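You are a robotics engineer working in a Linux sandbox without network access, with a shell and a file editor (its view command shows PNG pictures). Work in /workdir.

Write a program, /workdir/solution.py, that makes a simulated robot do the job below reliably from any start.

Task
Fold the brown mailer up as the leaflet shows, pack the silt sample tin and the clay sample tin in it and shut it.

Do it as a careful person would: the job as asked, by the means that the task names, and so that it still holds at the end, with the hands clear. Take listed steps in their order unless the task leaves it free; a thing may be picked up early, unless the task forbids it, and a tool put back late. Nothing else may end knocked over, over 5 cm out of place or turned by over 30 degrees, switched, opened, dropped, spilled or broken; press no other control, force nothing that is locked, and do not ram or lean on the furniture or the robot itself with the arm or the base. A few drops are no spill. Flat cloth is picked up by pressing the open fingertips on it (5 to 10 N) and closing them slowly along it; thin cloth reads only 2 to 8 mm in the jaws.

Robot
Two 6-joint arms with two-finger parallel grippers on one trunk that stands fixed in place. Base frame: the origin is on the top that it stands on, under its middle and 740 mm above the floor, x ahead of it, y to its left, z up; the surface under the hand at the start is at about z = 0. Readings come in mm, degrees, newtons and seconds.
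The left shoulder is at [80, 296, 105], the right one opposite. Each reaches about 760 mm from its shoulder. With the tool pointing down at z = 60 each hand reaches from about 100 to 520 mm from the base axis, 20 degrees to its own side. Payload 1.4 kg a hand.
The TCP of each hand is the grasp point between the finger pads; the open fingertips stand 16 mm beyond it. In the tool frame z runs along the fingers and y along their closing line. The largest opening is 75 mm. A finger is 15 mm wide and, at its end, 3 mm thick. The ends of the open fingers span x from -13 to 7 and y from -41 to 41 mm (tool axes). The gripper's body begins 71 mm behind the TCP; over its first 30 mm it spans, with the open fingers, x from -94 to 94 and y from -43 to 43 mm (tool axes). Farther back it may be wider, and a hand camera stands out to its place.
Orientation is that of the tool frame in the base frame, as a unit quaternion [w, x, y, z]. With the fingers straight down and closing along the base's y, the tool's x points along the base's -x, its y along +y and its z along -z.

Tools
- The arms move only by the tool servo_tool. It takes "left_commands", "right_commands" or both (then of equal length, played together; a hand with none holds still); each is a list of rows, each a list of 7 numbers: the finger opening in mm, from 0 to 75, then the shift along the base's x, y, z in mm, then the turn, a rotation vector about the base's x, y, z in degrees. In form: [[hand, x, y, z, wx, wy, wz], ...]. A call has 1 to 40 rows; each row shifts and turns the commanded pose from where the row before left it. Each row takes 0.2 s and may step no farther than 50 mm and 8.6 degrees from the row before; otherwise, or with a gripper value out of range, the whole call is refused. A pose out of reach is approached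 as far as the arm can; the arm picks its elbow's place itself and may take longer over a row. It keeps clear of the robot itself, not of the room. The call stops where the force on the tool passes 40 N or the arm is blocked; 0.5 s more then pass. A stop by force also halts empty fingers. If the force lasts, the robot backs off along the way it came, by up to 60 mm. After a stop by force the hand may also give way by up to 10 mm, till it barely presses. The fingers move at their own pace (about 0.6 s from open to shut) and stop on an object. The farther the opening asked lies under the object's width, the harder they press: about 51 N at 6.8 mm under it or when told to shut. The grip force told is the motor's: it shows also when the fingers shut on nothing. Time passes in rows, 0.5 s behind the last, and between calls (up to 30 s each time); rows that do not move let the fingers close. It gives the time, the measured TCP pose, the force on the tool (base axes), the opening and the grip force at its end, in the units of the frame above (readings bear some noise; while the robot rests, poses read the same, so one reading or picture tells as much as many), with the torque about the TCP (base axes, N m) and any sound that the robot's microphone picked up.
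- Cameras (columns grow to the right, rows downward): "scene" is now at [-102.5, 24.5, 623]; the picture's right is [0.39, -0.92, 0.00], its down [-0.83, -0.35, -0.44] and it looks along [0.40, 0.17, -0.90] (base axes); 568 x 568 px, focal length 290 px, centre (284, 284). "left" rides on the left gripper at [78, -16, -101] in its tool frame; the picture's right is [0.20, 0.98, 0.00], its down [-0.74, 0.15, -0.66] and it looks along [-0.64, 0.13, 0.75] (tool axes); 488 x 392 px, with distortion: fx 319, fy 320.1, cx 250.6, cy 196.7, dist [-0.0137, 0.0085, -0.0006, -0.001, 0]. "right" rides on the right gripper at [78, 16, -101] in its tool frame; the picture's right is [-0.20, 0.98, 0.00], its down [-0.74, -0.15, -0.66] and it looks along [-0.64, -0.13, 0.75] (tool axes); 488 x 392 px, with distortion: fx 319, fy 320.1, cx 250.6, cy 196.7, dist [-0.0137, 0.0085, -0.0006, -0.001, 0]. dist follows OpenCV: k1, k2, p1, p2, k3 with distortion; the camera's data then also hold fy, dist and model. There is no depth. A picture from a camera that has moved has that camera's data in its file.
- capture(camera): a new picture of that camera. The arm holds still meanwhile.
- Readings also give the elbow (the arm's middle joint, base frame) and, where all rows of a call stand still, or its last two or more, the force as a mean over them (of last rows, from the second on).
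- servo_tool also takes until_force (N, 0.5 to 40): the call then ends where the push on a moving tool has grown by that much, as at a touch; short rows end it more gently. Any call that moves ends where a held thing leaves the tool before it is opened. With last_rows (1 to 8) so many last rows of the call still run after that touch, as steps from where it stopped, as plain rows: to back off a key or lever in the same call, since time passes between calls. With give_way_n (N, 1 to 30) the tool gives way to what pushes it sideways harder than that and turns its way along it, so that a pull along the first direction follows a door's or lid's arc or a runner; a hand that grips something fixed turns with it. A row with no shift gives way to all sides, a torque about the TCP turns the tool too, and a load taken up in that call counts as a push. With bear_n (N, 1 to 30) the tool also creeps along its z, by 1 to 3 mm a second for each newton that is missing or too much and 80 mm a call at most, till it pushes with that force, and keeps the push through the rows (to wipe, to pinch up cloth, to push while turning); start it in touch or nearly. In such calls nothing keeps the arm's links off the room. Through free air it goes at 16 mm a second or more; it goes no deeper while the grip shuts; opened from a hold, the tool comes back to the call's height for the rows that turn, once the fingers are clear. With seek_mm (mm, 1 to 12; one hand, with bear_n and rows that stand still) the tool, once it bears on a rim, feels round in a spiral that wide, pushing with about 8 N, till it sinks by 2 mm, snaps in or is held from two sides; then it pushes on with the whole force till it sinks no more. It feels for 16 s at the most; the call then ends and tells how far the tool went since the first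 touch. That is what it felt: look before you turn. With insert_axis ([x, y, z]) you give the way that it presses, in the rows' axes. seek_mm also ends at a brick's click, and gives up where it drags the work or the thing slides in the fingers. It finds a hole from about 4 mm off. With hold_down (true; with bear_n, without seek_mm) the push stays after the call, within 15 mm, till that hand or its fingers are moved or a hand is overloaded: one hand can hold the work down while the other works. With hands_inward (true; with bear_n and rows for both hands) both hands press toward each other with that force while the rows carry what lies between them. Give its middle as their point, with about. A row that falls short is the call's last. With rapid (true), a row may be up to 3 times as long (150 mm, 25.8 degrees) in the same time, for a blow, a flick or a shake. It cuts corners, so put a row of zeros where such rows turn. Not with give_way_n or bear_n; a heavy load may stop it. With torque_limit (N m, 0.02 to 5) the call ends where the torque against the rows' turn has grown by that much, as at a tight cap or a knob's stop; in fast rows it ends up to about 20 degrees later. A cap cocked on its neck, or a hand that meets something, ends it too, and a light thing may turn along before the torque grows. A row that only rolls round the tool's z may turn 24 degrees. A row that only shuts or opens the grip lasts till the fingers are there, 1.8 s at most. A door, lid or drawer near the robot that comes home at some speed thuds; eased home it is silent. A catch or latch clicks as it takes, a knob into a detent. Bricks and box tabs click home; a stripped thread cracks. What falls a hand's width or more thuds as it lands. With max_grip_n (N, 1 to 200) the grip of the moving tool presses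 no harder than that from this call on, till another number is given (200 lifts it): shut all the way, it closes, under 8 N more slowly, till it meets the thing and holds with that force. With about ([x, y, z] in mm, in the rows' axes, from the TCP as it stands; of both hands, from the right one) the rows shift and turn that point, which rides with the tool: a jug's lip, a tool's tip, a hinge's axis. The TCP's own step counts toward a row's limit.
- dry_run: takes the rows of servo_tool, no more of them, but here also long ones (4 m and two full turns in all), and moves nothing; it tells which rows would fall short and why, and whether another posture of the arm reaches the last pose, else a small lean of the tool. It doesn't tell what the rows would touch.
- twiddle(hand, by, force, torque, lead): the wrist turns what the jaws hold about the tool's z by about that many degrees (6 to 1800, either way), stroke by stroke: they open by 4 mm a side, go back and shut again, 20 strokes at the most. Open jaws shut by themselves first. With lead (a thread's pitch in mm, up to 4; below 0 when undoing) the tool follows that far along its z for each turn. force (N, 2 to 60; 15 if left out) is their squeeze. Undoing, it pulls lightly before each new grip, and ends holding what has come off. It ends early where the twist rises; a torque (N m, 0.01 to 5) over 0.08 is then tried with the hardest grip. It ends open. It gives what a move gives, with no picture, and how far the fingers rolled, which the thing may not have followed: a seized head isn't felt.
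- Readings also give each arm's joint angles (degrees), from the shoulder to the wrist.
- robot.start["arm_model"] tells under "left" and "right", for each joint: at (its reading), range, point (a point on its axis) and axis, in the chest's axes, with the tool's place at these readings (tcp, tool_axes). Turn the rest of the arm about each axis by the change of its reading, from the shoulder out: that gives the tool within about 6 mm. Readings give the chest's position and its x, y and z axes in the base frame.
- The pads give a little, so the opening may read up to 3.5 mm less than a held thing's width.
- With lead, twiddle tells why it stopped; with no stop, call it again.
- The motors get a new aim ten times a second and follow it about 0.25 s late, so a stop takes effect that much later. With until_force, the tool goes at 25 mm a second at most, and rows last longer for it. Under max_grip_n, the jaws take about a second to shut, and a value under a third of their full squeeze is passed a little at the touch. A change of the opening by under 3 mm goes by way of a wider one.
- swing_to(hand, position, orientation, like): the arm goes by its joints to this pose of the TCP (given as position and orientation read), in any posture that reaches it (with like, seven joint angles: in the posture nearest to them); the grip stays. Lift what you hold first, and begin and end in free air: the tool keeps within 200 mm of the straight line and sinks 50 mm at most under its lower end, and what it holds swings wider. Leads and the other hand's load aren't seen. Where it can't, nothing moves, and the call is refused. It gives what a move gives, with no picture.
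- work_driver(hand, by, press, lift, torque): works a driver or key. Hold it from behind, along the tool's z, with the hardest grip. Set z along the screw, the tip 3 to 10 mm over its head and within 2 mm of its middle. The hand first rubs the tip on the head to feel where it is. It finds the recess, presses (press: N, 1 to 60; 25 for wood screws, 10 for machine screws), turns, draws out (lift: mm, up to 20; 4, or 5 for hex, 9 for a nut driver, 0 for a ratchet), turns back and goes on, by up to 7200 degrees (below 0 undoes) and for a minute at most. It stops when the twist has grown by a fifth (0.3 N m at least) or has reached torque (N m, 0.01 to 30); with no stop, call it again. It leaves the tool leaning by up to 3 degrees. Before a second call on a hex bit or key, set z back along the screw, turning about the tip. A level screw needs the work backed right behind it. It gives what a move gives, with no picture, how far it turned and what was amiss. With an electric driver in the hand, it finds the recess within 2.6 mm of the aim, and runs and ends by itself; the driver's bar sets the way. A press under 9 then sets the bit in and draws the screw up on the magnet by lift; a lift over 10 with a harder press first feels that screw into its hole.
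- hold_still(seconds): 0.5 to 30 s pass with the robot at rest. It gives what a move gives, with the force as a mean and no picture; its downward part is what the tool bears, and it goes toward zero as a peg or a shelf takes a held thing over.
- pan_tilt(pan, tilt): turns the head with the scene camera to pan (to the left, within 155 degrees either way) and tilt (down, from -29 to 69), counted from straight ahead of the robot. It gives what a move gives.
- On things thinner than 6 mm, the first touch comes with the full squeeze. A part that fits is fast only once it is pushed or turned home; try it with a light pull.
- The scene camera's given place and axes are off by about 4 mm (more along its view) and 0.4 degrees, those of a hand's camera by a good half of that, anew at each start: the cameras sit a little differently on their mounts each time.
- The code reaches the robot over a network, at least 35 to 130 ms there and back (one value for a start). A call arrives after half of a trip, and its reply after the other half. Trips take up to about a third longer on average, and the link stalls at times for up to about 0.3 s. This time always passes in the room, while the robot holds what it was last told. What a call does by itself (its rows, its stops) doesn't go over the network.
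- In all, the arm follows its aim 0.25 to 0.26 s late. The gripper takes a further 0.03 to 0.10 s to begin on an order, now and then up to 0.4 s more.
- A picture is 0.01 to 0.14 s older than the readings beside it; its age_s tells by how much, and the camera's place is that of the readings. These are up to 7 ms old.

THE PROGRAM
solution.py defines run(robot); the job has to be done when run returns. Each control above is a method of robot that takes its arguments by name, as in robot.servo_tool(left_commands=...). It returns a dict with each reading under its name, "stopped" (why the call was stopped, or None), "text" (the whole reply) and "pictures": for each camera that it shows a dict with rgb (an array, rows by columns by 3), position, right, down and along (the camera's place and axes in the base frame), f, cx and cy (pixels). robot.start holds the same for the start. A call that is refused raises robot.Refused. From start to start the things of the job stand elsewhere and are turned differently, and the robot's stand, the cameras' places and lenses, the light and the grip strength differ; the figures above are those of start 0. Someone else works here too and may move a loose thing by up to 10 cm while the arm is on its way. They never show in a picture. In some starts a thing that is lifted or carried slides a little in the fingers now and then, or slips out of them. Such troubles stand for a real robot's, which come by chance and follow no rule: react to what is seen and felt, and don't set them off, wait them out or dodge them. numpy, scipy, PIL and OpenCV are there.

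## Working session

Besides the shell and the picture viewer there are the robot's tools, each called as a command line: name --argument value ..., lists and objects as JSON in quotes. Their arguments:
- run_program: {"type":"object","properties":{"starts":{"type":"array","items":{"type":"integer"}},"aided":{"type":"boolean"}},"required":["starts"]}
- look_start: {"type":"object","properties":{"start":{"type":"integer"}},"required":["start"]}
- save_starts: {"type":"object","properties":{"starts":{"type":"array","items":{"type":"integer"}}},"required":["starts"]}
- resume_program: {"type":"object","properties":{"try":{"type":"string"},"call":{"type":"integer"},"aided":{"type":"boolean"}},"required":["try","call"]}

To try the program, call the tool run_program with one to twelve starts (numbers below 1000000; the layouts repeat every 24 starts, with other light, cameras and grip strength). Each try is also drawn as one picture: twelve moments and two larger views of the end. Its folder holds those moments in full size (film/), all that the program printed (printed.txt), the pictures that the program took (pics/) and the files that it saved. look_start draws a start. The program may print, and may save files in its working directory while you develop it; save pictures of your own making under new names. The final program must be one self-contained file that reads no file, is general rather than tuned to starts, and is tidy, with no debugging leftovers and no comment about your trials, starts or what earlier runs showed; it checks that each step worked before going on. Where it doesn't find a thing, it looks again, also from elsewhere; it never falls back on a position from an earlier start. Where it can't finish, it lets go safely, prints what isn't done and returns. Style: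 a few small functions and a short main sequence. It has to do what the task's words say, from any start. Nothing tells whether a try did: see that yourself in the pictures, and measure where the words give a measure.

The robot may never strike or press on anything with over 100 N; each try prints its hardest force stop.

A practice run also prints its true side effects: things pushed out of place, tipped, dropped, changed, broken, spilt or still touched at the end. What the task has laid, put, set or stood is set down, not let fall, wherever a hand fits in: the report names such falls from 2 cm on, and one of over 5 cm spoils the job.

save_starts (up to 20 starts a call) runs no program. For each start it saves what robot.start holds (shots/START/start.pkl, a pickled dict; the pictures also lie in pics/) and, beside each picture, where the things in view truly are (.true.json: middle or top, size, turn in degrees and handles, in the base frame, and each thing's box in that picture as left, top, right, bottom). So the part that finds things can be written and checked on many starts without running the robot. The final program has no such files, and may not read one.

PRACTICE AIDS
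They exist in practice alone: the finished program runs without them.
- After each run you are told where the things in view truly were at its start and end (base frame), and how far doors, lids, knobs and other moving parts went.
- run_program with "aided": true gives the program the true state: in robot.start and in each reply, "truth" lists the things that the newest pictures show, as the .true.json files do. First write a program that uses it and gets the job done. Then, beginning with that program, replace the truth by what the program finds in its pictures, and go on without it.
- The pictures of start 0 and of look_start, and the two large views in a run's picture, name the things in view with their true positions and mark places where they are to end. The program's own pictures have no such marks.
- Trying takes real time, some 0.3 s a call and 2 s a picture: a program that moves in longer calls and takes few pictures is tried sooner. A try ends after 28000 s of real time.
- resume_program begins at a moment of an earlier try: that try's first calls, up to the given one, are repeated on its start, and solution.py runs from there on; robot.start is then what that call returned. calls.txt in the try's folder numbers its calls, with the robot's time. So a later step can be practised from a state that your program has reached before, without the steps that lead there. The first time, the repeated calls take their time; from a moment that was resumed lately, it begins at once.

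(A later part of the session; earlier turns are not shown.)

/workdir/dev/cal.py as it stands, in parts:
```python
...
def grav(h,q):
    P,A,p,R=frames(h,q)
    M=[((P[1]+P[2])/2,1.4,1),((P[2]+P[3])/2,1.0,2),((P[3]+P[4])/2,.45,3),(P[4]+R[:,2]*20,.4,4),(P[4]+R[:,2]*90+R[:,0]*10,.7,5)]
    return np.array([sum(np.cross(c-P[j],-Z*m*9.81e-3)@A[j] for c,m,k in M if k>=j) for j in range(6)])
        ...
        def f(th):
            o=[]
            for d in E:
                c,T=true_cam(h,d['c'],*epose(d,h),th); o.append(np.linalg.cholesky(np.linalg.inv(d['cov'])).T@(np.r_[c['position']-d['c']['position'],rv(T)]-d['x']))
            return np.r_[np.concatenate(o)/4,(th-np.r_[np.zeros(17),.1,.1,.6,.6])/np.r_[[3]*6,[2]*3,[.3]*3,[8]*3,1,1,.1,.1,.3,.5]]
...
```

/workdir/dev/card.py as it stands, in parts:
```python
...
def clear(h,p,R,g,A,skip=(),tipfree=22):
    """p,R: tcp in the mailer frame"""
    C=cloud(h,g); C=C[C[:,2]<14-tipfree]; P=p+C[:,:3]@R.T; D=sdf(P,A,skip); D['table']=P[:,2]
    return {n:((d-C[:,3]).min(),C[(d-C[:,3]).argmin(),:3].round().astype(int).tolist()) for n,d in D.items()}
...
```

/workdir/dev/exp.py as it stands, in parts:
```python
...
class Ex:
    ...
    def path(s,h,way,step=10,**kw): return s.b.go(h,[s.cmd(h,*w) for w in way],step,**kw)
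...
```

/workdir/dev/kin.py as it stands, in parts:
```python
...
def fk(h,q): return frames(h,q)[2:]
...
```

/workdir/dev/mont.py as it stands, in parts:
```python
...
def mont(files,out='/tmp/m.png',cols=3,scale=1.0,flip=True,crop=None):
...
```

View /tmp/m.png

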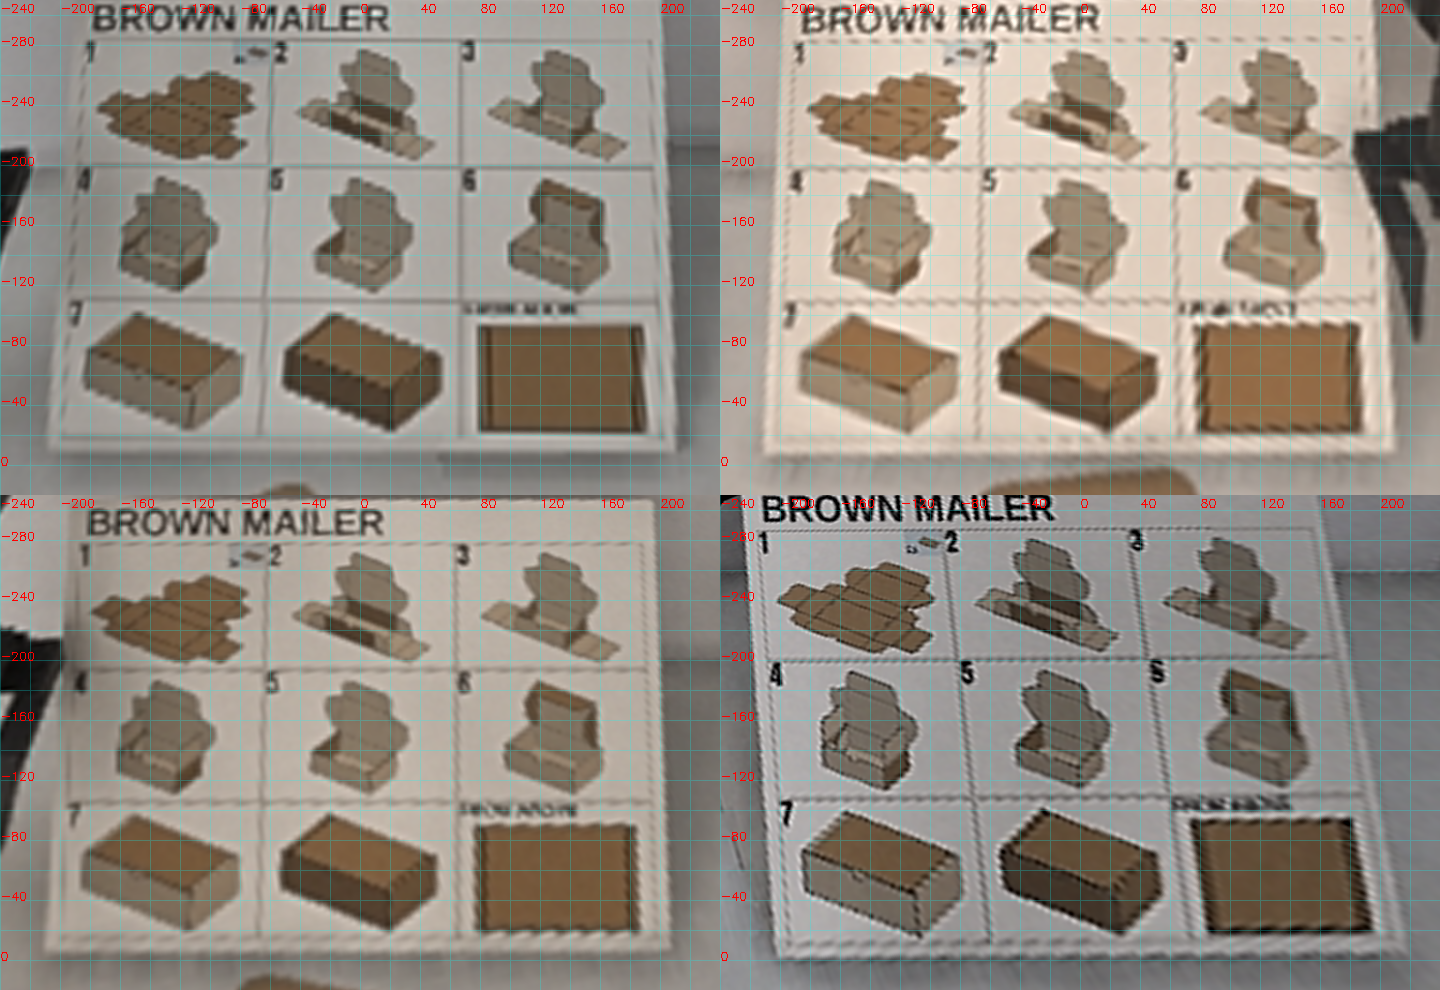

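View /tmp/a.png

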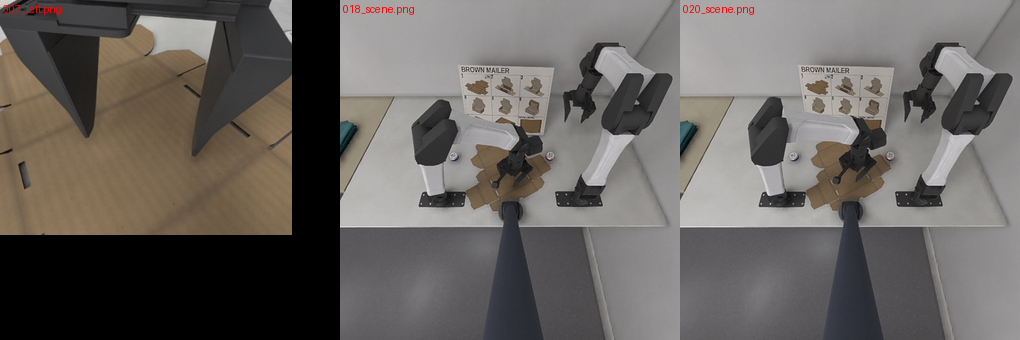

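```bash
mkdir -p /workdir/src; cd /workdir/src; cat > a_geometry.py <<'E'
"""Folds the brown mailer as its leaflet shows, packs the two sample tins in it and shuts it.

Units are mm, degrees and newtons. The mailer's own frame has its origin under the middle of the base panel, u towards
the right side wall, v towards the lid and z up. Strokes are written in that frame for the right hand and are
mirrored for the left.
"""
from dataclasses import dataclass, replace

import cv2
import numpy as np
from scipy.ndimage import map_coordinates
from scipy.optimize import least_squares
from scipy.spatial.transform import Rotation

X, Y, Z = np.eye(3)
SIDE = {'left': 1, 'right': -1}
OTHER = {'left': 'right', 'right': 'left'}


class Trouble(Exception):
    """A step did not work."""


# ---------------------------------------------------------------- geometry

def vec(*values):
    return np.array(values, float)


def norm(v):
    return np.linalg.norm(v, axis=-1)


def heading(degrees):
    a = np.radians(degrees)
    return np.stack([np.cos(a), np.sin(a), 0 * a], -1)


def bearing(v):
    return np.degrees(np.arctan2(v[..., 1], v[..., 0]))


def wrap(degrees):
    return (degrees + 180) % 360 - 180


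def rot(axis, degrees):
    a, k = np.radians(degrees)[..., None, None], np.cross(np.eye(3), axis)
    return np.eye(3) + np.sin(a) * k + (1 - np.cos(a)) * (k @ k)


def from_rotvec(degrees):
    return Rotation.from_rotvec(degrees, degrees=True).as_matrix()


def to_rotvec(R):
    return Rotation.from_matrix(R).as_rotvec(degrees=True)


def apply(R, v):
    return (R @ v[..., None])[..., 0]


def aim(azimuth, lean, roll):
    """Tool axes with the wrist leaning towards the azimuth; the camera is at azimuth + roll."""
    return rot(Z, azimuth) @ rot(Y, lean) @ rot(Z, roll) @ np.diag([1., -1, -1])


@dataclass
class Frame:
    p: np.ndarray
    R: np.ndarray

    def out(self, points):
        return points @ self.R.T + self.p

    def into(self, points):
        return (points - self.p) @ self.R

    def __matmul__(self, inner):
        return Frame(self.out(inner.p), self.R @ inner.R)

    def inverse(self):
        return Frame(-self.p @ self.R, self.R.T)


def nudged(values):
    """The frame of a shift and a rotation vector."""
    return Frame(values[:3], from_rotvec(values[3:6]))


# ---------------------------------------------------------------- the arms' shape

LINKS = np.array([(20, 0, 41), (0, 0, 264), (-60, 0, 245), (0, 0, 73.5), (0, 0, 0), (44.2, 0, 166.5)])
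LIMITS = np.array([(-148, -88, 2, -88, 2, -118), (173, 118, 175, 88, 178, 118)], float)
STIFFNESS = vec(250, 330, 330, 17, 17, 9)  # of the joints, N m per radian
MASSES = ((1, (0, 0, 132), 1.4), (2, (-30, 0, 122), 1.0), (3, (0, 0, 37), .45), (5, (0, 0, 20), .4),
          (5, (10, 0, 90), .7))
TIP = vec(1, 0, 14.2)  # between the fingertips, from the TCP

# Balls that cover the robot: link (6: from the TCP), middle as on the left arm, radius.
BALLS = np.array(
    [(0, 0, 0, 0, 45), (0, 12, 0, 38, 54)] + [(1, 0, 0, z, 38) for z in (50, 100, 150, 200)] + [(1, 0, 0, 264, 50)]
    + [(2, -50, 0, 10, 42)] + [(2, -60, 0, z, 33) for z in (60, 110, 160, 205)]
    + [(3, 0, 0, 0, 47), (3, -20, 0, 36, 37), (3, -64, 0, 70, 38), (4, 0, 0, -8, 32), (4, 0, 0, 30, 30)]
    + [(6, -44, 0, -102, 30)] + [(6, x, y, -72, 17) for x in (-80, -45, -10) for y in (-28, 0, 28)]
    + [(6, 85, -17, -109, 19), (6, 55, -13, -108, 11), (6, 30, -10, -108, 11), (6, 5, -8, -108, 11)], float)
FINGER_BALLS = np.array([(1, 1, 11, 6), (-3, 2, 1, 9), (-3, 4, -14, 10), (-19, 4, -13, 9), (-5, 7, -33, 12),
                         (-28, 7, -31, 12), (-7, 11, -51, 14), (-42, 11, -49, 14)], float)
BALL_LINK = np.r_[BALLS[:, 0], [6] * 2 * len(FINGER_BALLS)].astype(int)
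BALL_RADIUS = np.r_[BALLS[:, 4], FINGER_BALLS[:, 3], FINGER_BALLS[:, 3]]
MAST = np.array([(-9, 0, 28, 54), (-14, 0, 84, 39)] + [(-z * .2, 0, z, 25) for z in range(125, 600, 35)], float)


def arm_base(hand):
    return vec(60, 300 * SIDE[hand], 0)


def chain(hand, q):
    """Places of the six joints and the TCP, the links' axes and the joints' axes, for any array of postures."""
    s, q = SIDE[hand], np.asarray(q, float) - [0, 0, 0, 0, 90, 0]
    local = np.array([-s * Z, Y, Y, Y, -s * X, -s * Z])
    R = [rot(local[0], q[..., 0])]
    for j in range(1, 6):
        R.append(R[-1] @ rot(local[j], q[..., j]))
    R = np.stack(R, -3)
    steps = apply(R, LINKS)
    points = arm_base(hand) + 64 * Z + np.cumsum(np.insert(steps, 0, 0, axis=-2), -2)
    return points, R, apply(R, local)


def tool_frame(hand, q):
    points, R, _ = chain(hand, q)
    return Frame(points[..., 6, :], R[..., 5, :, :])


def posture(hand, p, R):
    """Joint angles that put the TCP at p with axes R, and how many degrees they keep from the limits."""
    s, upper, fore = SIDE[hand], norm(LINKS[1]), norm(LINKS[2])
    wrist = p - R @ LINKS[5] - arm_base(hand)
    yaw = bearing(wrist)
    R = rot(Z, -yaw) @ R
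    bend = np.degrees(np.arcsin(np.clip(-R[..., 1, 2], -1, 1)))
    pitch = (np.degrees(np.arctan2(R[..., 0, 2], R[..., 2, 2])) + 45) % 360 - 45
    roll = bearing((rot(X, -bend) @ rot(Y, -pitch) @ R)[..., 0])
    r = norm(wrist[..., :2]) - 20 - 73.5 * np.sin(np.radians(pitch))
    z = wrist[..., 2] - 105 - 73.5 * np.cos(np.radians(pitch))
    stretch = (r * r + z * z - upper ** 2 - fore ** 2) / (2 * upper * fore)
    knee = np.arccos(np.clip(stretch, -1, 1))
    shoulder = np.degrees(np.arctan2(r, z) - np.arctan2(fore * np.sin(knee), upper + fore * np.cos(knee)))
    elbow = np.degrees(knee + np.arctan2(60, 245))
    q = np.stack([-s * yaw, shoulder, elbow, pitch - shoulder - elbow, 90 - s * bend, -s * roll], -1)
    return q, np.minimum(np.minimum(q - LIMITS[0], LIMITS[1] - q).min(-1), (.97 - stretch) * 200)


def ball_centres(hand, q, gap):
    points, R, _ = chain(hand, q)
    finger = FINGER_BALLS[:, :3] + Y * gap / 2
    local = np.r_[BALLS[:, 1:4], finger, finger * [1, -1, 1]] * [1, SIDE[hand], 1]
    return points[..., BALL_LINK, :] + apply(R[..., np.minimum(BALL_LINK, 5), :, :], local)


def weight_torques(hand, q):
    points, R, axes = chain(hand, q)
    torques = np.zeros(np.shape(q))
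    for link, middle, mass in MASSES:
        lever = (points[..., link, :] + R[..., link, :, :] @ middle)[..., None, :] - points[..., :6, :]
        torques += (np.cross(lever, -Z * mass * 9.81e-3) * axes).sum(-1) * (np.arange(6) <= link)
    return torques


# An arm's errors: joint offsets (6), sag per N m (4), shift and tilt of its base (5), its camera's mount (6).
ARM_ERROR_MEAN = np.r_[[0] * 6, .1, .1, .6, .6, [0] * 11]
ARM_ERROR_SPREAD = np.r_[[3] * 6, .1, .1, .3, .5, 8, 8, 8, 1, 1, 2, 2, 2, .3, .3, .3]
HEAD_ERROR_SPREAD = vec(3, 3, 5, .4, .4, .4)


def true_tool(hand, reading, errors):
    """Where the tool truly is when it reads so."""
    q = posture(hand, reading.p, reading.R)[0]
    tool = tool_frame(hand, q + errors[:6] + np.r_[0, errors[6:10], 0] * weight_torques(hand, q))
    base = nudged(np.r_[arm_base(hand) + errors[10:13], errors[13:15], 0])
    return Frame(base.out(tool.p - arm_base(hand)), base.R @ tool.R)


E
cat > b_things.py <<'E'
# ---------------------------------------------------------------- the things' shapes

CARD = 3
TIN_RADIUS, TIN_HEIGHT = 23.5, 23
LEAFLET_LEAN = 26.8
SHEET = Frame(vec(0, 0, 0), rot(X, 90 - LEAFLET_LEAN))  # the printed face, from the middle of its foot


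def cut_out():
    """The panels: parent, a point of the crease, the bearing from the crease outwards, outline."""
    def box(u0, u1, v0, v1):
        return [(u0, v0), (u1, v0), (u1, v1), (u0, v1)]
    flap = [(72, 213.6), (72, 236), (69, 250), (62, 258), (52, 262)]
    ear = [(85, 56), (130, 56), (133, 60), (133, 90), (109, 105), (85, 106.5)]
    wing = [(77, 109.5), (85, 112), (95, 119), (108, 134), (120, 152), (120, 186), (77, 205)]
    panels = {'base': (None, (0, 0), 0, box(-88.3, 88.3, -54, 54)),
              'front': ('base', (0, -54), -90, box(-85, 85, -108.5, -54)),
              'back': ('base', (0, 54), 90, box(-85, 85, 54, 108.9)),
              'lid': ('back', (0, 108.9), 90, box(-77, 77, 108.9, 213.6)),
              'flap': ('lid', (0, 213.6), 90, flap + [(-u, v) for u, v in flap[::-1]])}
    for hand, s in SIDE.items():
        for name, parent, u, outline in (
                ('front ear', 'front', 85, np.multiply(ear, [1, -1])), ('back ear', 'back', 85, ear),
                ('wing', 'lid', 77, wing), ('wall', 'base', 88.3, box(88.3, 143.3, -54.3, 54.3)),
                ('rim', f'{hand} wall', 143.3, box(143.3, 150.2, -50.5, 50.5)),
                ('lining', f'{hand} rim', 150.2, [(150.2, -50.5), (202, -48), (202, 48), (150.2, 50.5)])):
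            panels[f'{hand} {name}'] = (parent, (-s * u, 0), 90 + 90 * s, np.multiply(outline, [-s, 1]))
    return {name: (parent, vec(*crease, CARD / 2), np.cross(heading(out), Z), np.insert(vec(*outline), 2, 0, axis=1))
            for name, (parent, crease, out, outline) in panels.items()}


PANELS = cut_out()


def edge_samples(step=4):
    """Points along all the panels' edges, the edges' directions there, and the panels' numbers."""
    rows = []
    for number, (*_, outline) in enumerate(PANELS.values()):
        for a, b in zip(outline, np.roll(outline, -1, 0)):
            n = round(norm(b - a) / step)
            rows += [(*(a + (b - a) * (k + .5) / n), *((b - a) / norm(b - a)), number) for k in range(n)]
    rows = np.array(rows)
    return rows[:, :3], rows[:, 3:6], rows[:, 6].astype(int)


EDGE_POINT, EDGE_ALONG, EDGE_PANEL = edge_samples()


class Mailer:
    """The mailer in one state: x, y, z, pitch, roll, yaw and each panel's angle at its crease; 0 if left out."""

    def __init__(self, state):
        self.state = state
        self.frame = Frame(vec(self['x'], self['y'], self['z']),
                           rot(Z, self['yaw']) @ rot(X, self['pitch']) @ rot(Y, self['roll']))
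        self.panels = {}
        for name, (parent, crease, axis, _) in PANELS.items():
            R = rot(axis, self[name])
            self.panels[name] = self.panels.get(parent, self.frame) @ Frame(crease - R @ crease, R)

    def __getitem__(self, name):
        return self.state.get(name, 0.)

    def but(self, changes):
        return Mailer({**self.state, **changes})

    def place(self, points, panels):
        """Where points of the flat blank are now."""
        frames = self.panels.values()
        return apply(np.array([f.R for f in frames])[panels], points) + np.array([f.p for f in frames])[panels]

    def solids(self):
        """The corners of each panel's two faces."""
        return [self.panels[name].out(np.array([outline, outline + Z * CARD])) for name, (*_, outline) in PANELS.items()]

    def distance(self, points):
        return np.min([box_distance(self.panels[name].into(points), outline.min(0), outline.max(0) + Z * CARD)
                       for name, (*_, outline) in PANELS.items()], 0)


def box_distance(points, low, high):
    return norm(points - np.clip(points, low, high))


def leaflet_distance(leaflet, points):
    """From the wedge that holds the sheet and its prop."""
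    local = leaflet.into(points)
    beyond = np.stack([np.abs(local[..., 0]) - 210, local[..., 1] - 193, local[..., 2] - 265,
                       SHEET.into(local)[..., 2]], -1)
    return np.where(beyond.max(-1) > 0, norm(np.maximum(beyond, 0)), beyond.max(-1))


E
cat > c_vision.py <<'E'
# ---------------------------------------------------------------- pictures

class Picture:
    """A white-balanced, undistorted picture, its camera's frame and which of its pixels show more than the robot."""

    def __init__(self, data):
        self.K = np.array([(data['f'], 0, data['cx']), (0, data.get('fy', data['f']), data['cy']), (0, 0, 1)])
        self.camera = Frame(vec(*data['position']), np.column_stack([data[k] for k in ('right', 'down', 'along')]))
        rgb = data['rgb'].astype(np.float32)
        if 'dist' in data:
            rgb = cv2.undistort(rgb, self.K, np.array(data['dist']))
        smooth = cv2.blur(rgb, (5, 5)).reshape(-1, 3)
        pale = smooth[smooth.max(1) < 252]
        pale = pale[pale[:, 2] >= np.percentile(pale[:, 2], 85)]
        self.rgb = rgb = cv2.GaussianBlur(rgb, (0, 0), .7) / np.median(pale, 0)
        self.warmth = rgb[..., 0] - rgb[..., 2]
        self.brown = np.clip((self.warmth / (rgb.sum(2) + .15) - .075) * 25, -1, 1)
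        self.clear = cv2.erode((rgb.sum(2) > 0).astype(np.float32), np.ones((5, 5)), borderValue=0)

    def project(self, points, camera=None):
        local = (camera or self.camera).into(points) @ self.K.T
        return local[..., :2] / np.maximum(local[..., 2:], 1)

    def rays(self, pixels):
        rays = np.insert(pixels, 2, 1, axis=-1) @ (self.camera.R @ np.linalg.inv(self.K)).T
        return rays / norm(rays)[..., None]

    def on_plane(self, pixels, z):
        rays = self.rays(pixels)
        return self.camera.p + rays * (z - self.camera.p[2]) / np.minimum(rays[..., 2:], -1e-3)

    @staticmethod
    def sample(layer, pixels):
        return map_coordinates(layer, [pixels[..., 1], pixels[..., 0]], order=1)

    def hide(self, balls, leaflet=None, step=4):
        """Marks what lies behind these balls or on the leaflet as not seen."""
        height, width = self.clear.shape
        rays = self.rays(np.dstack(np.meshgrid(np.arange(1.5, width, step), np.arange(1.5, height, step))))
        offsets = balls[:, :3] - self.camera.p
        apart = norm(offsets) > balls[:, 3] + 15
        hidden = (rays @ offsets[apart].T > np.sqrt(norm(offsets[apart]) ** 2 - balls[apart, 3] ** 2)).any(2)
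        if leaflet:
            sheet = leaflet @ SHEET
            eye, towards = sheet.into(self.camera.p), rays @ sheet.R
            depth = -eye[2] / np.where(np.abs(towards[..., 2]) < 1e-6, 1e-6, towards[..., 2])
            spot = eye + towards * depth[..., None]
            hidden |= (depth > 0) & (np.abs(spot[..., 0]) < 205) & (np.abs(spot[..., 1] - 150) < 148)
        self.clear *= cv2.resize((~hidden).astype(np.float32), (width, height), interpolation=cv2.INTER_NEAREST)


def silhouette(shape, faces):
    """Fills panels given as the pixels of their two faces."""
    mask = np.zeros(shape, np.uint8)
    for corners in faces:
        cv2.fillConvexPoly(mask, cv2.convexHull(np.round(corners.reshape(-1, 2) * 8).astype(np.int32)), 1, shift=3)
    return mask.astype(np.float32)


def agreement(picture, mailer):
    """How many more pixels within the mailer's silhouette are brown than not, and how many are seen."""
    seen = silhouette(picture.clear.shape, [picture.project(s) for s in mailer.solids()]) * picture.clear
    return (seen * picture.brown).sum(), seen.sum()


def search_pose(picture, mailer, reach, turns, cell=3):
    """The mailer shifted by up to reach and turned by one of the turns so that it covers the brown best."""
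    size, pad = 300 // cell, reach // cell
    steps = np.arange(-size - pad, size + pad + 1) * cell
    ground = mailer.frame.p * [1, 1, 0] + np.dstack([*np.meshgrid(steps, steps), np.full((len(steps),) * 2, CARD)])
    evidence = picture.sample(picture.brown * picture.clear, picture.project(ground))
    best = None
    for turn in turns:
        shadows = [picture.on_plane(picture.project(s), CARD) - mailer.frame.p
                   for s in mailer.but({'yaw': mailer['yaw'] + turn}).solids()]
        inside = silhouette((2 * size + 1,) * 2, [s[..., :2] / cell + size for s in shadows])
        template = 1.7 * inside - .7 * cv2.dilate(inside, np.ones((15, 15)))
        _, score, _, (i, j) = cv2.minMaxLoc(cv2.matchTemplate(evidence, template, cv2.TM_CCORR))
        if best is None or score > best[0]:
            best = score, {'x': mailer['x'] + (i - pad) * cell, 'y': mailer['y'] + (j - pad) * cell,
                           'yaw': wrap(mailer['yaw'] + turn)}
    return mailer.but(best[1])


def search_angle(picture, mailer, name, angles):
    """The mailer with this panel at the angle that agrees best; a tie goes to the angle that was expected."""
    tried = [mailer.but({name: angle}) for angle in (mailer[name], *angles)]
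    return max(tried, key=lambda m: agreement(picture, m)[0] - .3 * abs(m[name] - mailer[name]))


@dataclass
class Edges:
    """Points of the blank's outline, and the places and directions in which a picture shows them."""
    points: np.ndarray
    panels: np.ndarray
    pixels: np.ndarray
    normals: np.ndarray
    expected: int

    def misses(self, picture, mailer, camera=None):
        return ((picture.project(mailer.place(self.points, self.panels), camera) - self.pixels) * self.normals).sum(1)


def match_edges(picture, mailer, width):
    """Looks across the silhouette's outline, by width pixels each way, for the step from brown to not brown."""
    def seen_at(points):
        return picture.project(mailer.place(points, EDGE_PANEL))
    mask = silhouette(picture.clear.shape, [picture.project(s) for s in mailer.solids()])
    under, over = seen_at(EDGE_POINT), seen_at(EDGE_POINT + Z * CARD)
    normals = (seen_at(EDGE_POINT + EDGE_ALONG) - under) @ [(0, 1), (-1, 0)]
    normals /= norm(normals)[:, None] + 1e-9
    middle, spread = (under + over) / 2, np.abs(((over - under) * normals).sum(1))[:, None] / 2 + 2
    sides = picture.sample(mask, middle - normals * spread) - picture.sample(mask, middle + normals * spread)
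    normals *= np.sign(sides)[:, None]
    top = (((over - under) * normals).sum(1) > 0)[:, None]
    pixels, steps = np.where(top, over, under), np.arange(-width - 1, width + 1.1, .5)
    across = pixels[:, None] + normals[:, None] * steps[:, None]
    outer = (np.abs(sides) > .7) & (picture.sample(picture.clear, across).min(1) > .5)
    outer &= picture.sample(mask, pixels + normals * 4) < .5
    warmth = picture.sample(picture.warmth, across)
    drop = warmth[:, :-4] - warmth[:, 4:]
    row, k = np.arange(len(drop)), drop[:, 1:-1].argmax(1) + 1
    before, peak, after = drop[row, k - 1], drop[row, k], drop[row, k + 1]
    offset = steps[k + 2] + .5 * np.clip(.5 * (before - after) / np.minimum(before - 2 * peak + after, -1e-6), -1, 1)
    pixels = pixels + normals * offset[:, None]
    found = outer & (peak > .03) & (picture.sample(picture.brown, pixels + normals * 3) < 0)
    found &= picture.sample(picture.brown, pixels - normals * 2.5) > 0
    return Edges((EDGE_POINT + top * Z * CARD)[found], EDGE_PANEL[found], pixels[found], normals[found], outer.sum())


def fit_outline(picture, mailer, spreads, widths):
    """Adjusts the named parts of the mailer's state, each trusted to its spread, to the outline in the picture.

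    Gives the mailer, its edges and the share of the outline in view that was found where it should be."""
    def varied(x):
        return mailer.but({name: mailer[name] + spread * k for (name, spread), k in zip(spreads.items(), x)})
    x = np.zeros(len(spreads))
    for width in widths:
        edges = match_edges(picture, varied(x), width)
        x = least_squares(lambda x: np.r_[edges.misses(picture, varied(x)), x], x, loss='soft_l1' if width > 4 else
                          'cauchy', f_scale=max(.6, width / 6), max_nfev=12).x
    fitted = varied(x)
    return fitted, edges, (np.abs(edges.misses(picture, fitted)) < 1.5).sum() / max(edges.expected, 30)


def find_leaflet(picture):
    """The leaflet's frame, from its three by three drawings with white between them; None if it is not seen."""
    def spots(columns, rows):
        return SHEET.out(np.array([(a, b, 0.) for a in columns for b in rows]))
    drawn, blank = spots((-150, -110, -20, 20, 110, 150), (58, 138, 218)), spots((-66, 66), (58, 138, 218))
    blank = np.r_[blank, spots((-130, 0, 130), (8, 270)), spots((-165, -35, 95), (168,)), spots((-200, 200), (58, 138))]
    points, weights = np.r_[drawn, blank], np.r_[[1] * len(drawn), [-1] * len(blank)]
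    ink = np.clip(picture.warmth / (picture.rgb.sum(2) + .15) / .04 - 1, -1, 1)
    evidence = cv2.GaussianBlur(ink * picture.clear, (0, 0), 1.5)

    def best(middle, shifts, turns):
        feet = middle + np.array([(a, b, 0) for a in shifts for b in shifts])
        found = []
        for turn in turns:
            R = rot(Z, turn)
            scores = picture.sample(evidence, picture.project(feet[:, None] + points @ R.T)) @ weights
            scores[(feet - picture.camera.p) @ R[:, 1] < 0] = 0
            found.append((scores.max(), turn, feet[scores.argmax()]))
        return max(found, key=lambda f: f[0])
    _, turn, foot = best(vec(100, 0, 0), np.arange(-540, 541, 15), range(0, 360, 6))
    score, turn, foot = best(foot, np.arange(-18, 19, 3), turn + np.arange(-6, 7))
    find_leaflet.score = score
    return Frame(foot, rot(Z, turn)) if score > 22 else None


E
cat > /workdir/dev/build.py <<'E'
import glob,sys,types
def source(upto='z'): return ''.join(open(f).read() for f in sorted(glob.glob('/workdir/src/?_*.py')) if f.split('/')[-1][0]<=upto)
def load(upto='z'):
    open('/tmp/prog.py','w').write(source(upto)); sys.path.insert(0,'/tmp'); import prog; return prog
E
cat > /workdir/dev/t1.py <<'E'
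import sys,pickle,json,time; sys.path.insert(0,'/workdir/dev')
import build; P=build.load('c'); from prog import *
np.set_printoptions(precision=1,suppress=True,linewidth=200)
import kin,cal
q=np.array([30,20,80,40,70,20.]); 
for h in SIDE:
    t=tool_frame(h,q); print(t.p-kin.fk(h,q)[0],np.abs(t.R-kin.fk(h,q)[1]).max(),posture(h,t.p,t.R),weight_torques(h,q),cal.grav(h,q))
import exp; print(np.abs(aim(30,20,70)-exp.aim(30,20,70)).max())
def six(j): return np.delete(np.array(j,float),2)
def balls(r):
    B=[np.c_[ball_centres(h,six(r[h+'_joint angles']),r[h+'_finger_gap']),BALL_RADIUS+8] for h in SIDE]
    return np.r_[B[0],B[1],MAST[:-4]]
ims=[]
for st in map(int,sys.argv[1:]):
    s=pickle.load(open(f'/workdir/shots/{st}/start.pkl','rb')); T={t['name']:t for t in json.load(open(f'/workdir/shots/{st}/pics/000_scene.true.json'))['things']}
    t0=time.time(); pic=Picture(s['pictures']['scene']); pic.hide(balls(s)); L=find_leaflet(pic); t1=time.time(); pic.hide(balls(s),L)
    m=search_pose(pic,Mailer(dict(x=150,y=0)),450,range(0,360,6)); m,e,sh=fit_outline(pic,m,dict(x=20,y=20,yaw=10),(6,4,3,2)); t2=time.time()
    tm=T['brown mailer']; tl=T.get('mailer leaflet')
    print(st,np.array([m['x']-tm['centre'][0],m['y']-tm['centre'][1],wrap(m['yaw']-tm['yaw'])]),len(e.pixels),f'{sh:.2f}','leaf %.0f'%find_leaflet.score,L and (L.out(Y*96.5)[:2],bearing(L.R[:,0]).round()),tl and (tl['centre'][:2],tl['yaw']),f'{t1-t0:.1f} {t2-t1:.1f}')
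    im=np.clip(pic.rgb*200,0,255).astype(np.uint8); im[pic.clear<.5]//=2; im[...,0][pic.brown>0]=255
    for p in e.pixels: im[int(p[1]+.5),int(p[0]+.5)]=(0,255,0)
    ims.append(im)
ims=ims[:6]; ims+=[ims[0]*0]*(-len(ims)%3); cv2.imwrite('/tmp/m.png',np.vstack([np.hstack(ims[i:i+3]) for i in range(0,len(ims),3)])[:,:,::-1])
E
cd /workdir/dev; python3 t1.py 0 19 22 23 10 6 1 2 3 4 5 7 8 9 11 12 13 14 15 16 17 18 20 21
```

```text
[-0.  0.  0.] 4.440892098500626e-16 (array([30., 20., 80., 40., 70., 20.]), np.float64(47.999999999999986)) [ 0.   8.9  6.   1.   0.2 -0. ] [ 0.   8.9  6.   1.   0.2 -0. ]
[-0. -0.  0.] 4.440892098500626e-16 (array([30., 20., 80., 40., 70., 20.]), np.float64(47.999999999999986)) [ 0.   8.9  6.   1.   0.2 -0. ] [ 0.   8.9  6.   1.   0.2 -0. ]
3.885780586188048e-16
0 [-3.5  2.5  0.2] 286 0.96 leaf 21 None ([517.0, 105.0], -80.0) 0.7 0.2
19 [-1.7 -2.4  0. ] 282 0.92 leaf 18 None None 0.8 0.2
22 [ 5.6 -3.7 -0.3] 244 0.98 leaf 26 (array([488.6, -69.2]), np.float64(-47.0)) ([487.0, -66.0], -45.0) 0.7 0.2
23 [5.2 1.3 0.3] 310 0.97 leaf 28 (array([517.5,  42. ]), np.float64(-90.0)) ([517.0, 41.0], -90.0) 0.8 0.2
10 [ 4.1  5.3 -0. ] 320 0.94 leaf 22 (array([ 515.8, -260.8]), np.float64(-108.0)) ([516.0, -262.0], -100.0) 0.7 0.2
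6 [ 2.1 -4.1 -0.1] 283 0.97 leaf 27 (array([499.5, 205.3]), np.float64(-91.0)) None 0.7 0.2
1 [-0.3  4.4  0.8] 280 0.77 leaf 23 (array([-269.4,  324.9]), np.float64(93.0)) None 0.7 0.3
2 [-4.   0.2 -0.5] 292 0.93 leaf 22 (array([ 517.3, -203.3]), np.float64(-86.0)) ([522.0, -202.0], -81.0) 0.8 0.2
3 [-0.4  7.8 -0.1] 257 0.93 leaf 26 (array([-257.4,  194.6]), np.float64(92.0)) None 0.7 0.2
4 [ 3.6 -1.   0.6] 266 0.80 leaf 23 (array([-259. ,  118.2]), np.float64(100.0)) None 0.8 0.3
5 [ 1.4 -2.   0.1] 265 0.99 leaf 26 (array([546.1, -94.9]), np.float64(-53.0)) ([543.0, -94.0], -51.0) 0.8 0.2
7 [ 7.5 -2.9  0.6] 297 0.93 leaf 23 (array([520.5,  91.3]), np.float64(-91.0)) ([511.0, 92.0], -92.0) 0.8 0.2
8 [ 2.  -0.9 -0.5] 286 0.93 leaf 27 (array([-257.5,  262.7]), np.float64(89.0)) None 0.8 0.2
9 [ 2.6  3.8 -0.3] 267 0.92 leaf 26 (array([-260. ,  175.1]), np.float64(84.0)) None 0.9 0.3
11 [ 0.4  2.5 -0.1] 294 0.77 leaf 27 (array([506.7, -23.6]), np.float64(-79.0)) ([498.0, -23.0], -78.0) 0.8 0.3
12 [2.7 0.8 0.1] 322 0.96 leaf 25 (array([526.4, -53.1]), np.float64(-93.0)) ([521.0, -55.0], -93.0) 0.8 0.3
13 [-0.5  4.6  0.5] 267 0.90 leaf 23 (array([-271.6, -340.6]), np.float64(82.0)) None 0.8 0.3
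14 [2.  6.5 0.5] 324 0.98 leaf 19 None ([521.0, 225.0], -80.0) 0.8 0.2
15 [-9.7 -1.  -0.3] 301 0.98 leaf 23 (array([ 492. , -160.8]), np.float64(-100.0)) ([508.0, -157.0], -95.0) 0.8 0.2
16 [2.9 0.1 0.5] 299 0.86 leaf 26 (array([526.4,  66.4]), np.float64(-88.0)) ([519.0, 67.0], -86.0) 0.8 0.3
17 [-3.6 -1.5 -0.5] 275 0.98 leaf 23 (array([ 497. , -195.7]), np.float64(-103.0)) ([495.0, -193.0], -103.0) 0.8 0.2
18 [ 5.1 -1.  -0.2] 334 0.97 leaf 26 (array([529.3,  20.3]), np.float64(-94.0)) ([522.0, 22.0], -93.0) 0.7 0.2
20 [-0.7 -6.3  0.4] 325 0.89 leaf 26 (array([517.1,  74.4]), np.float64(-85.0)) ([514.0, 83.0], -84.0) 0.8 0.3
21 [-1.8 -2.9 -0.9] 289 0.99 leaf 25 (array([492.7, -53.9]), np.float64(-36.0)) ([496.0, -51.0], -34.0) 0.8 0.2
```

View /tmp/m.png

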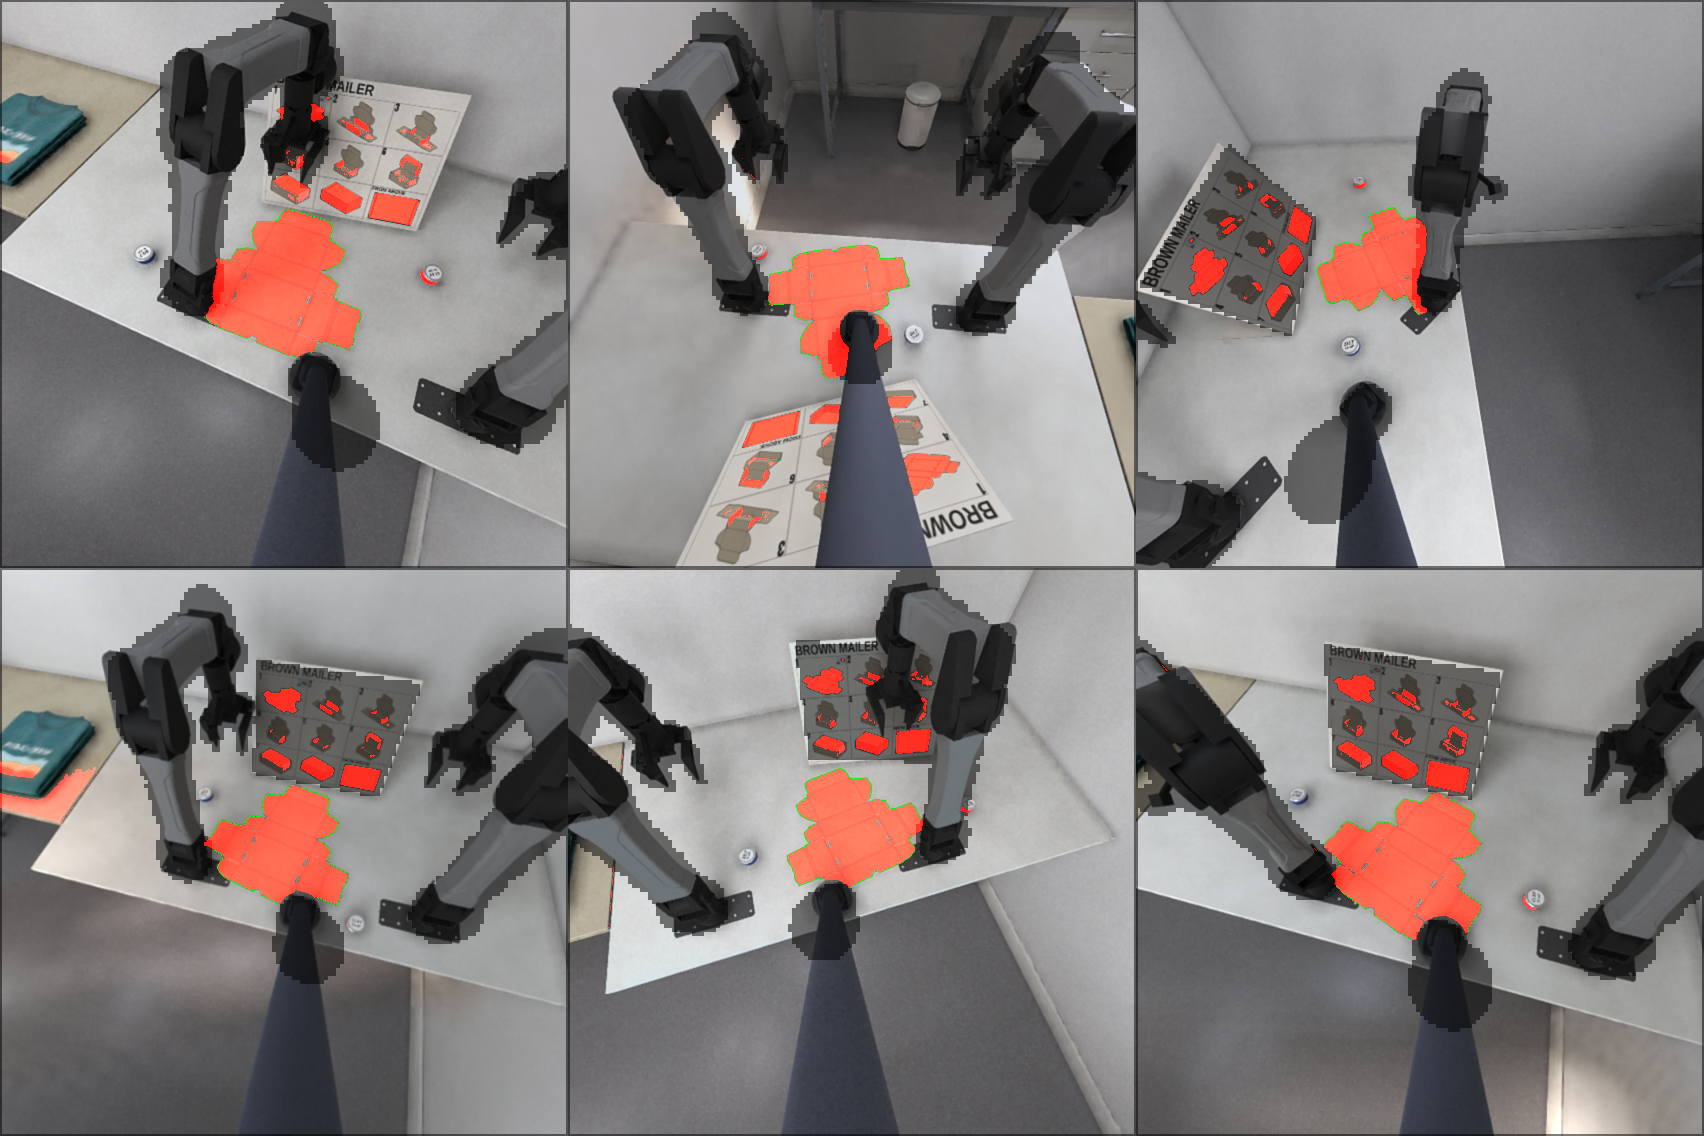

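```bash
cd /workdir/dev; sed -i 's/\[(-z \* .2, 0, z, 25) for z in range(125, 600, 35)\]/[(8 - z * .27, 0, z, 25) for z in range(125, 600, 35)]/' ../src/a_geometry.py; cat > t2.py <<'E'
import sys,pickle,json,time,glob; sys.path.insert(0,'/workdir/dev')
import build; P=build.load('c'); from prog import *
np.set_printoptions(precision=2,suppress=True,linewidth=200)
def six(j): return np.delete(np.array(j,float),2)
def balls(r):
    B=[np.c_[ball_centres(h,six(r[h+'_joint angles']),r[h+'_finger_gap']),BALL_RADIUS+8] for h in SIDE]
    return np.r_[B[0],B[1],MAST]
rows=[]
for st in range(24):
    s=pickle.load(open(f'/workdir/shots/{st}/start.pkl','rb')); T=json.load(open(f'/workdir/shots/{st}/pics/000_scene.true.json'))['things']
    pic=Picture(s['pictures']['scene']); pic.hide(balls(s)); R,G,B=np.moveaxis(pic.rgb,2,0); S=R+G+B+.3
    red=np.minimum(R-2*G+B,R-B)/S; blue=(B-np.maximum(R,G))/S; o=[]
    for t in T:
        if 'tin' in t['name']:
            u,v=pic.project(vec(*t['centre'])).astype(int); sl=np.s_[v-16:v+16,u-16:u+16]; m=red if 'clay' in t['name'] else blue
            o.append(f"{t['name'][:4]} {m[sl].max():.2f} n{(m[sl]>.04).sum()}")
            rows.append(np.vstack([np.clip(pic.rgb[sl]*200,0,255),np.dstack([np.clip(red[sl]*2500,0,255),0*red[sl],np.clip(blue[sl]*2500,0,255)])]).astype(np.uint8))
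    print(st,o,end='; ')
im=np.vstack([np.hstack(rows[i:i+16]) for i in range(0,48,16)]); cv2.imwrite('/tmp/m.png',cv2.resize(im,None,fx=3,fy=3,interpolation=cv2.INTER_NEAREST)[:,:,::-1])
E
python3 t2.py; python3 - <<'E'
import sys; sys.path.insert(0,'/workdir/dev')
from mont import *
fs=[f for f in sorted(glob.glob('/workdir/runs/005_start42/pics/*.png')) if '/000' not in f]; print(len(fs)); mont(fs[::3][:15],'/tmp/a.png',5,.7)
E
```

```text
0 ['silt 0.19 n76', 'clay 0.33 n106']; 1 ['silt 0.08 n35', 'clay 0.18 n48']; 2 ['silt 0.07 n31', 'clay 0.22 n68']; 3 ['silt 0.06 n14', 'clay 0.14 n16']; 4 ['silt 0.05 n5', 'clay 0.29 n65']; 5 ['silt 0.05 n7', 'clay 0.30 n77']; 6 ['silt 0.19 n72', 'clay 0.23 n71']; 7 ['silt 0.12 n34', 'clay 0.15 n52']; 8 ['silt 0.05 n10', 'clay 0.19 n59']; 9 ['silt 0.02 n0', 'clay 0.19 n45']; 10 ['silt 0.14 n45', 'clay 0.25 n36']; 11 ['silt 0.17 n81', 'clay 0.23 n83']; 12 ['silt 0.10 n38', 'clay 0.18 n48']; 13 ['silt 0.11 n36', 'clay 0.06 n11']; 14 ['silt 0.17 n51', 'clay 0.26 n82']; 15 ['silt 0.12 n47', 'clay 0.23 n71']; 16 ['silt 0.17 n52', 'clay 0.13 n43']; 17 ['silt 0.11 n41', 'clay 0.18 n46']; 18 ['silt 0.11 n45', 'clay 0.13 n51']; 19 ['silt 0.03 n0', 'clay 0.18 n45']; 20 ['silt 0.17 n69', 'clay 0.13 n80']; 21 ['silt 0.13 n45', 'clay 0.29 n56']; 22 ['silt 0.11 n40', 'clay 0.29 n62']; 23 ['silt 0.12 n39', 'clay 0.04 n5']; 46
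```

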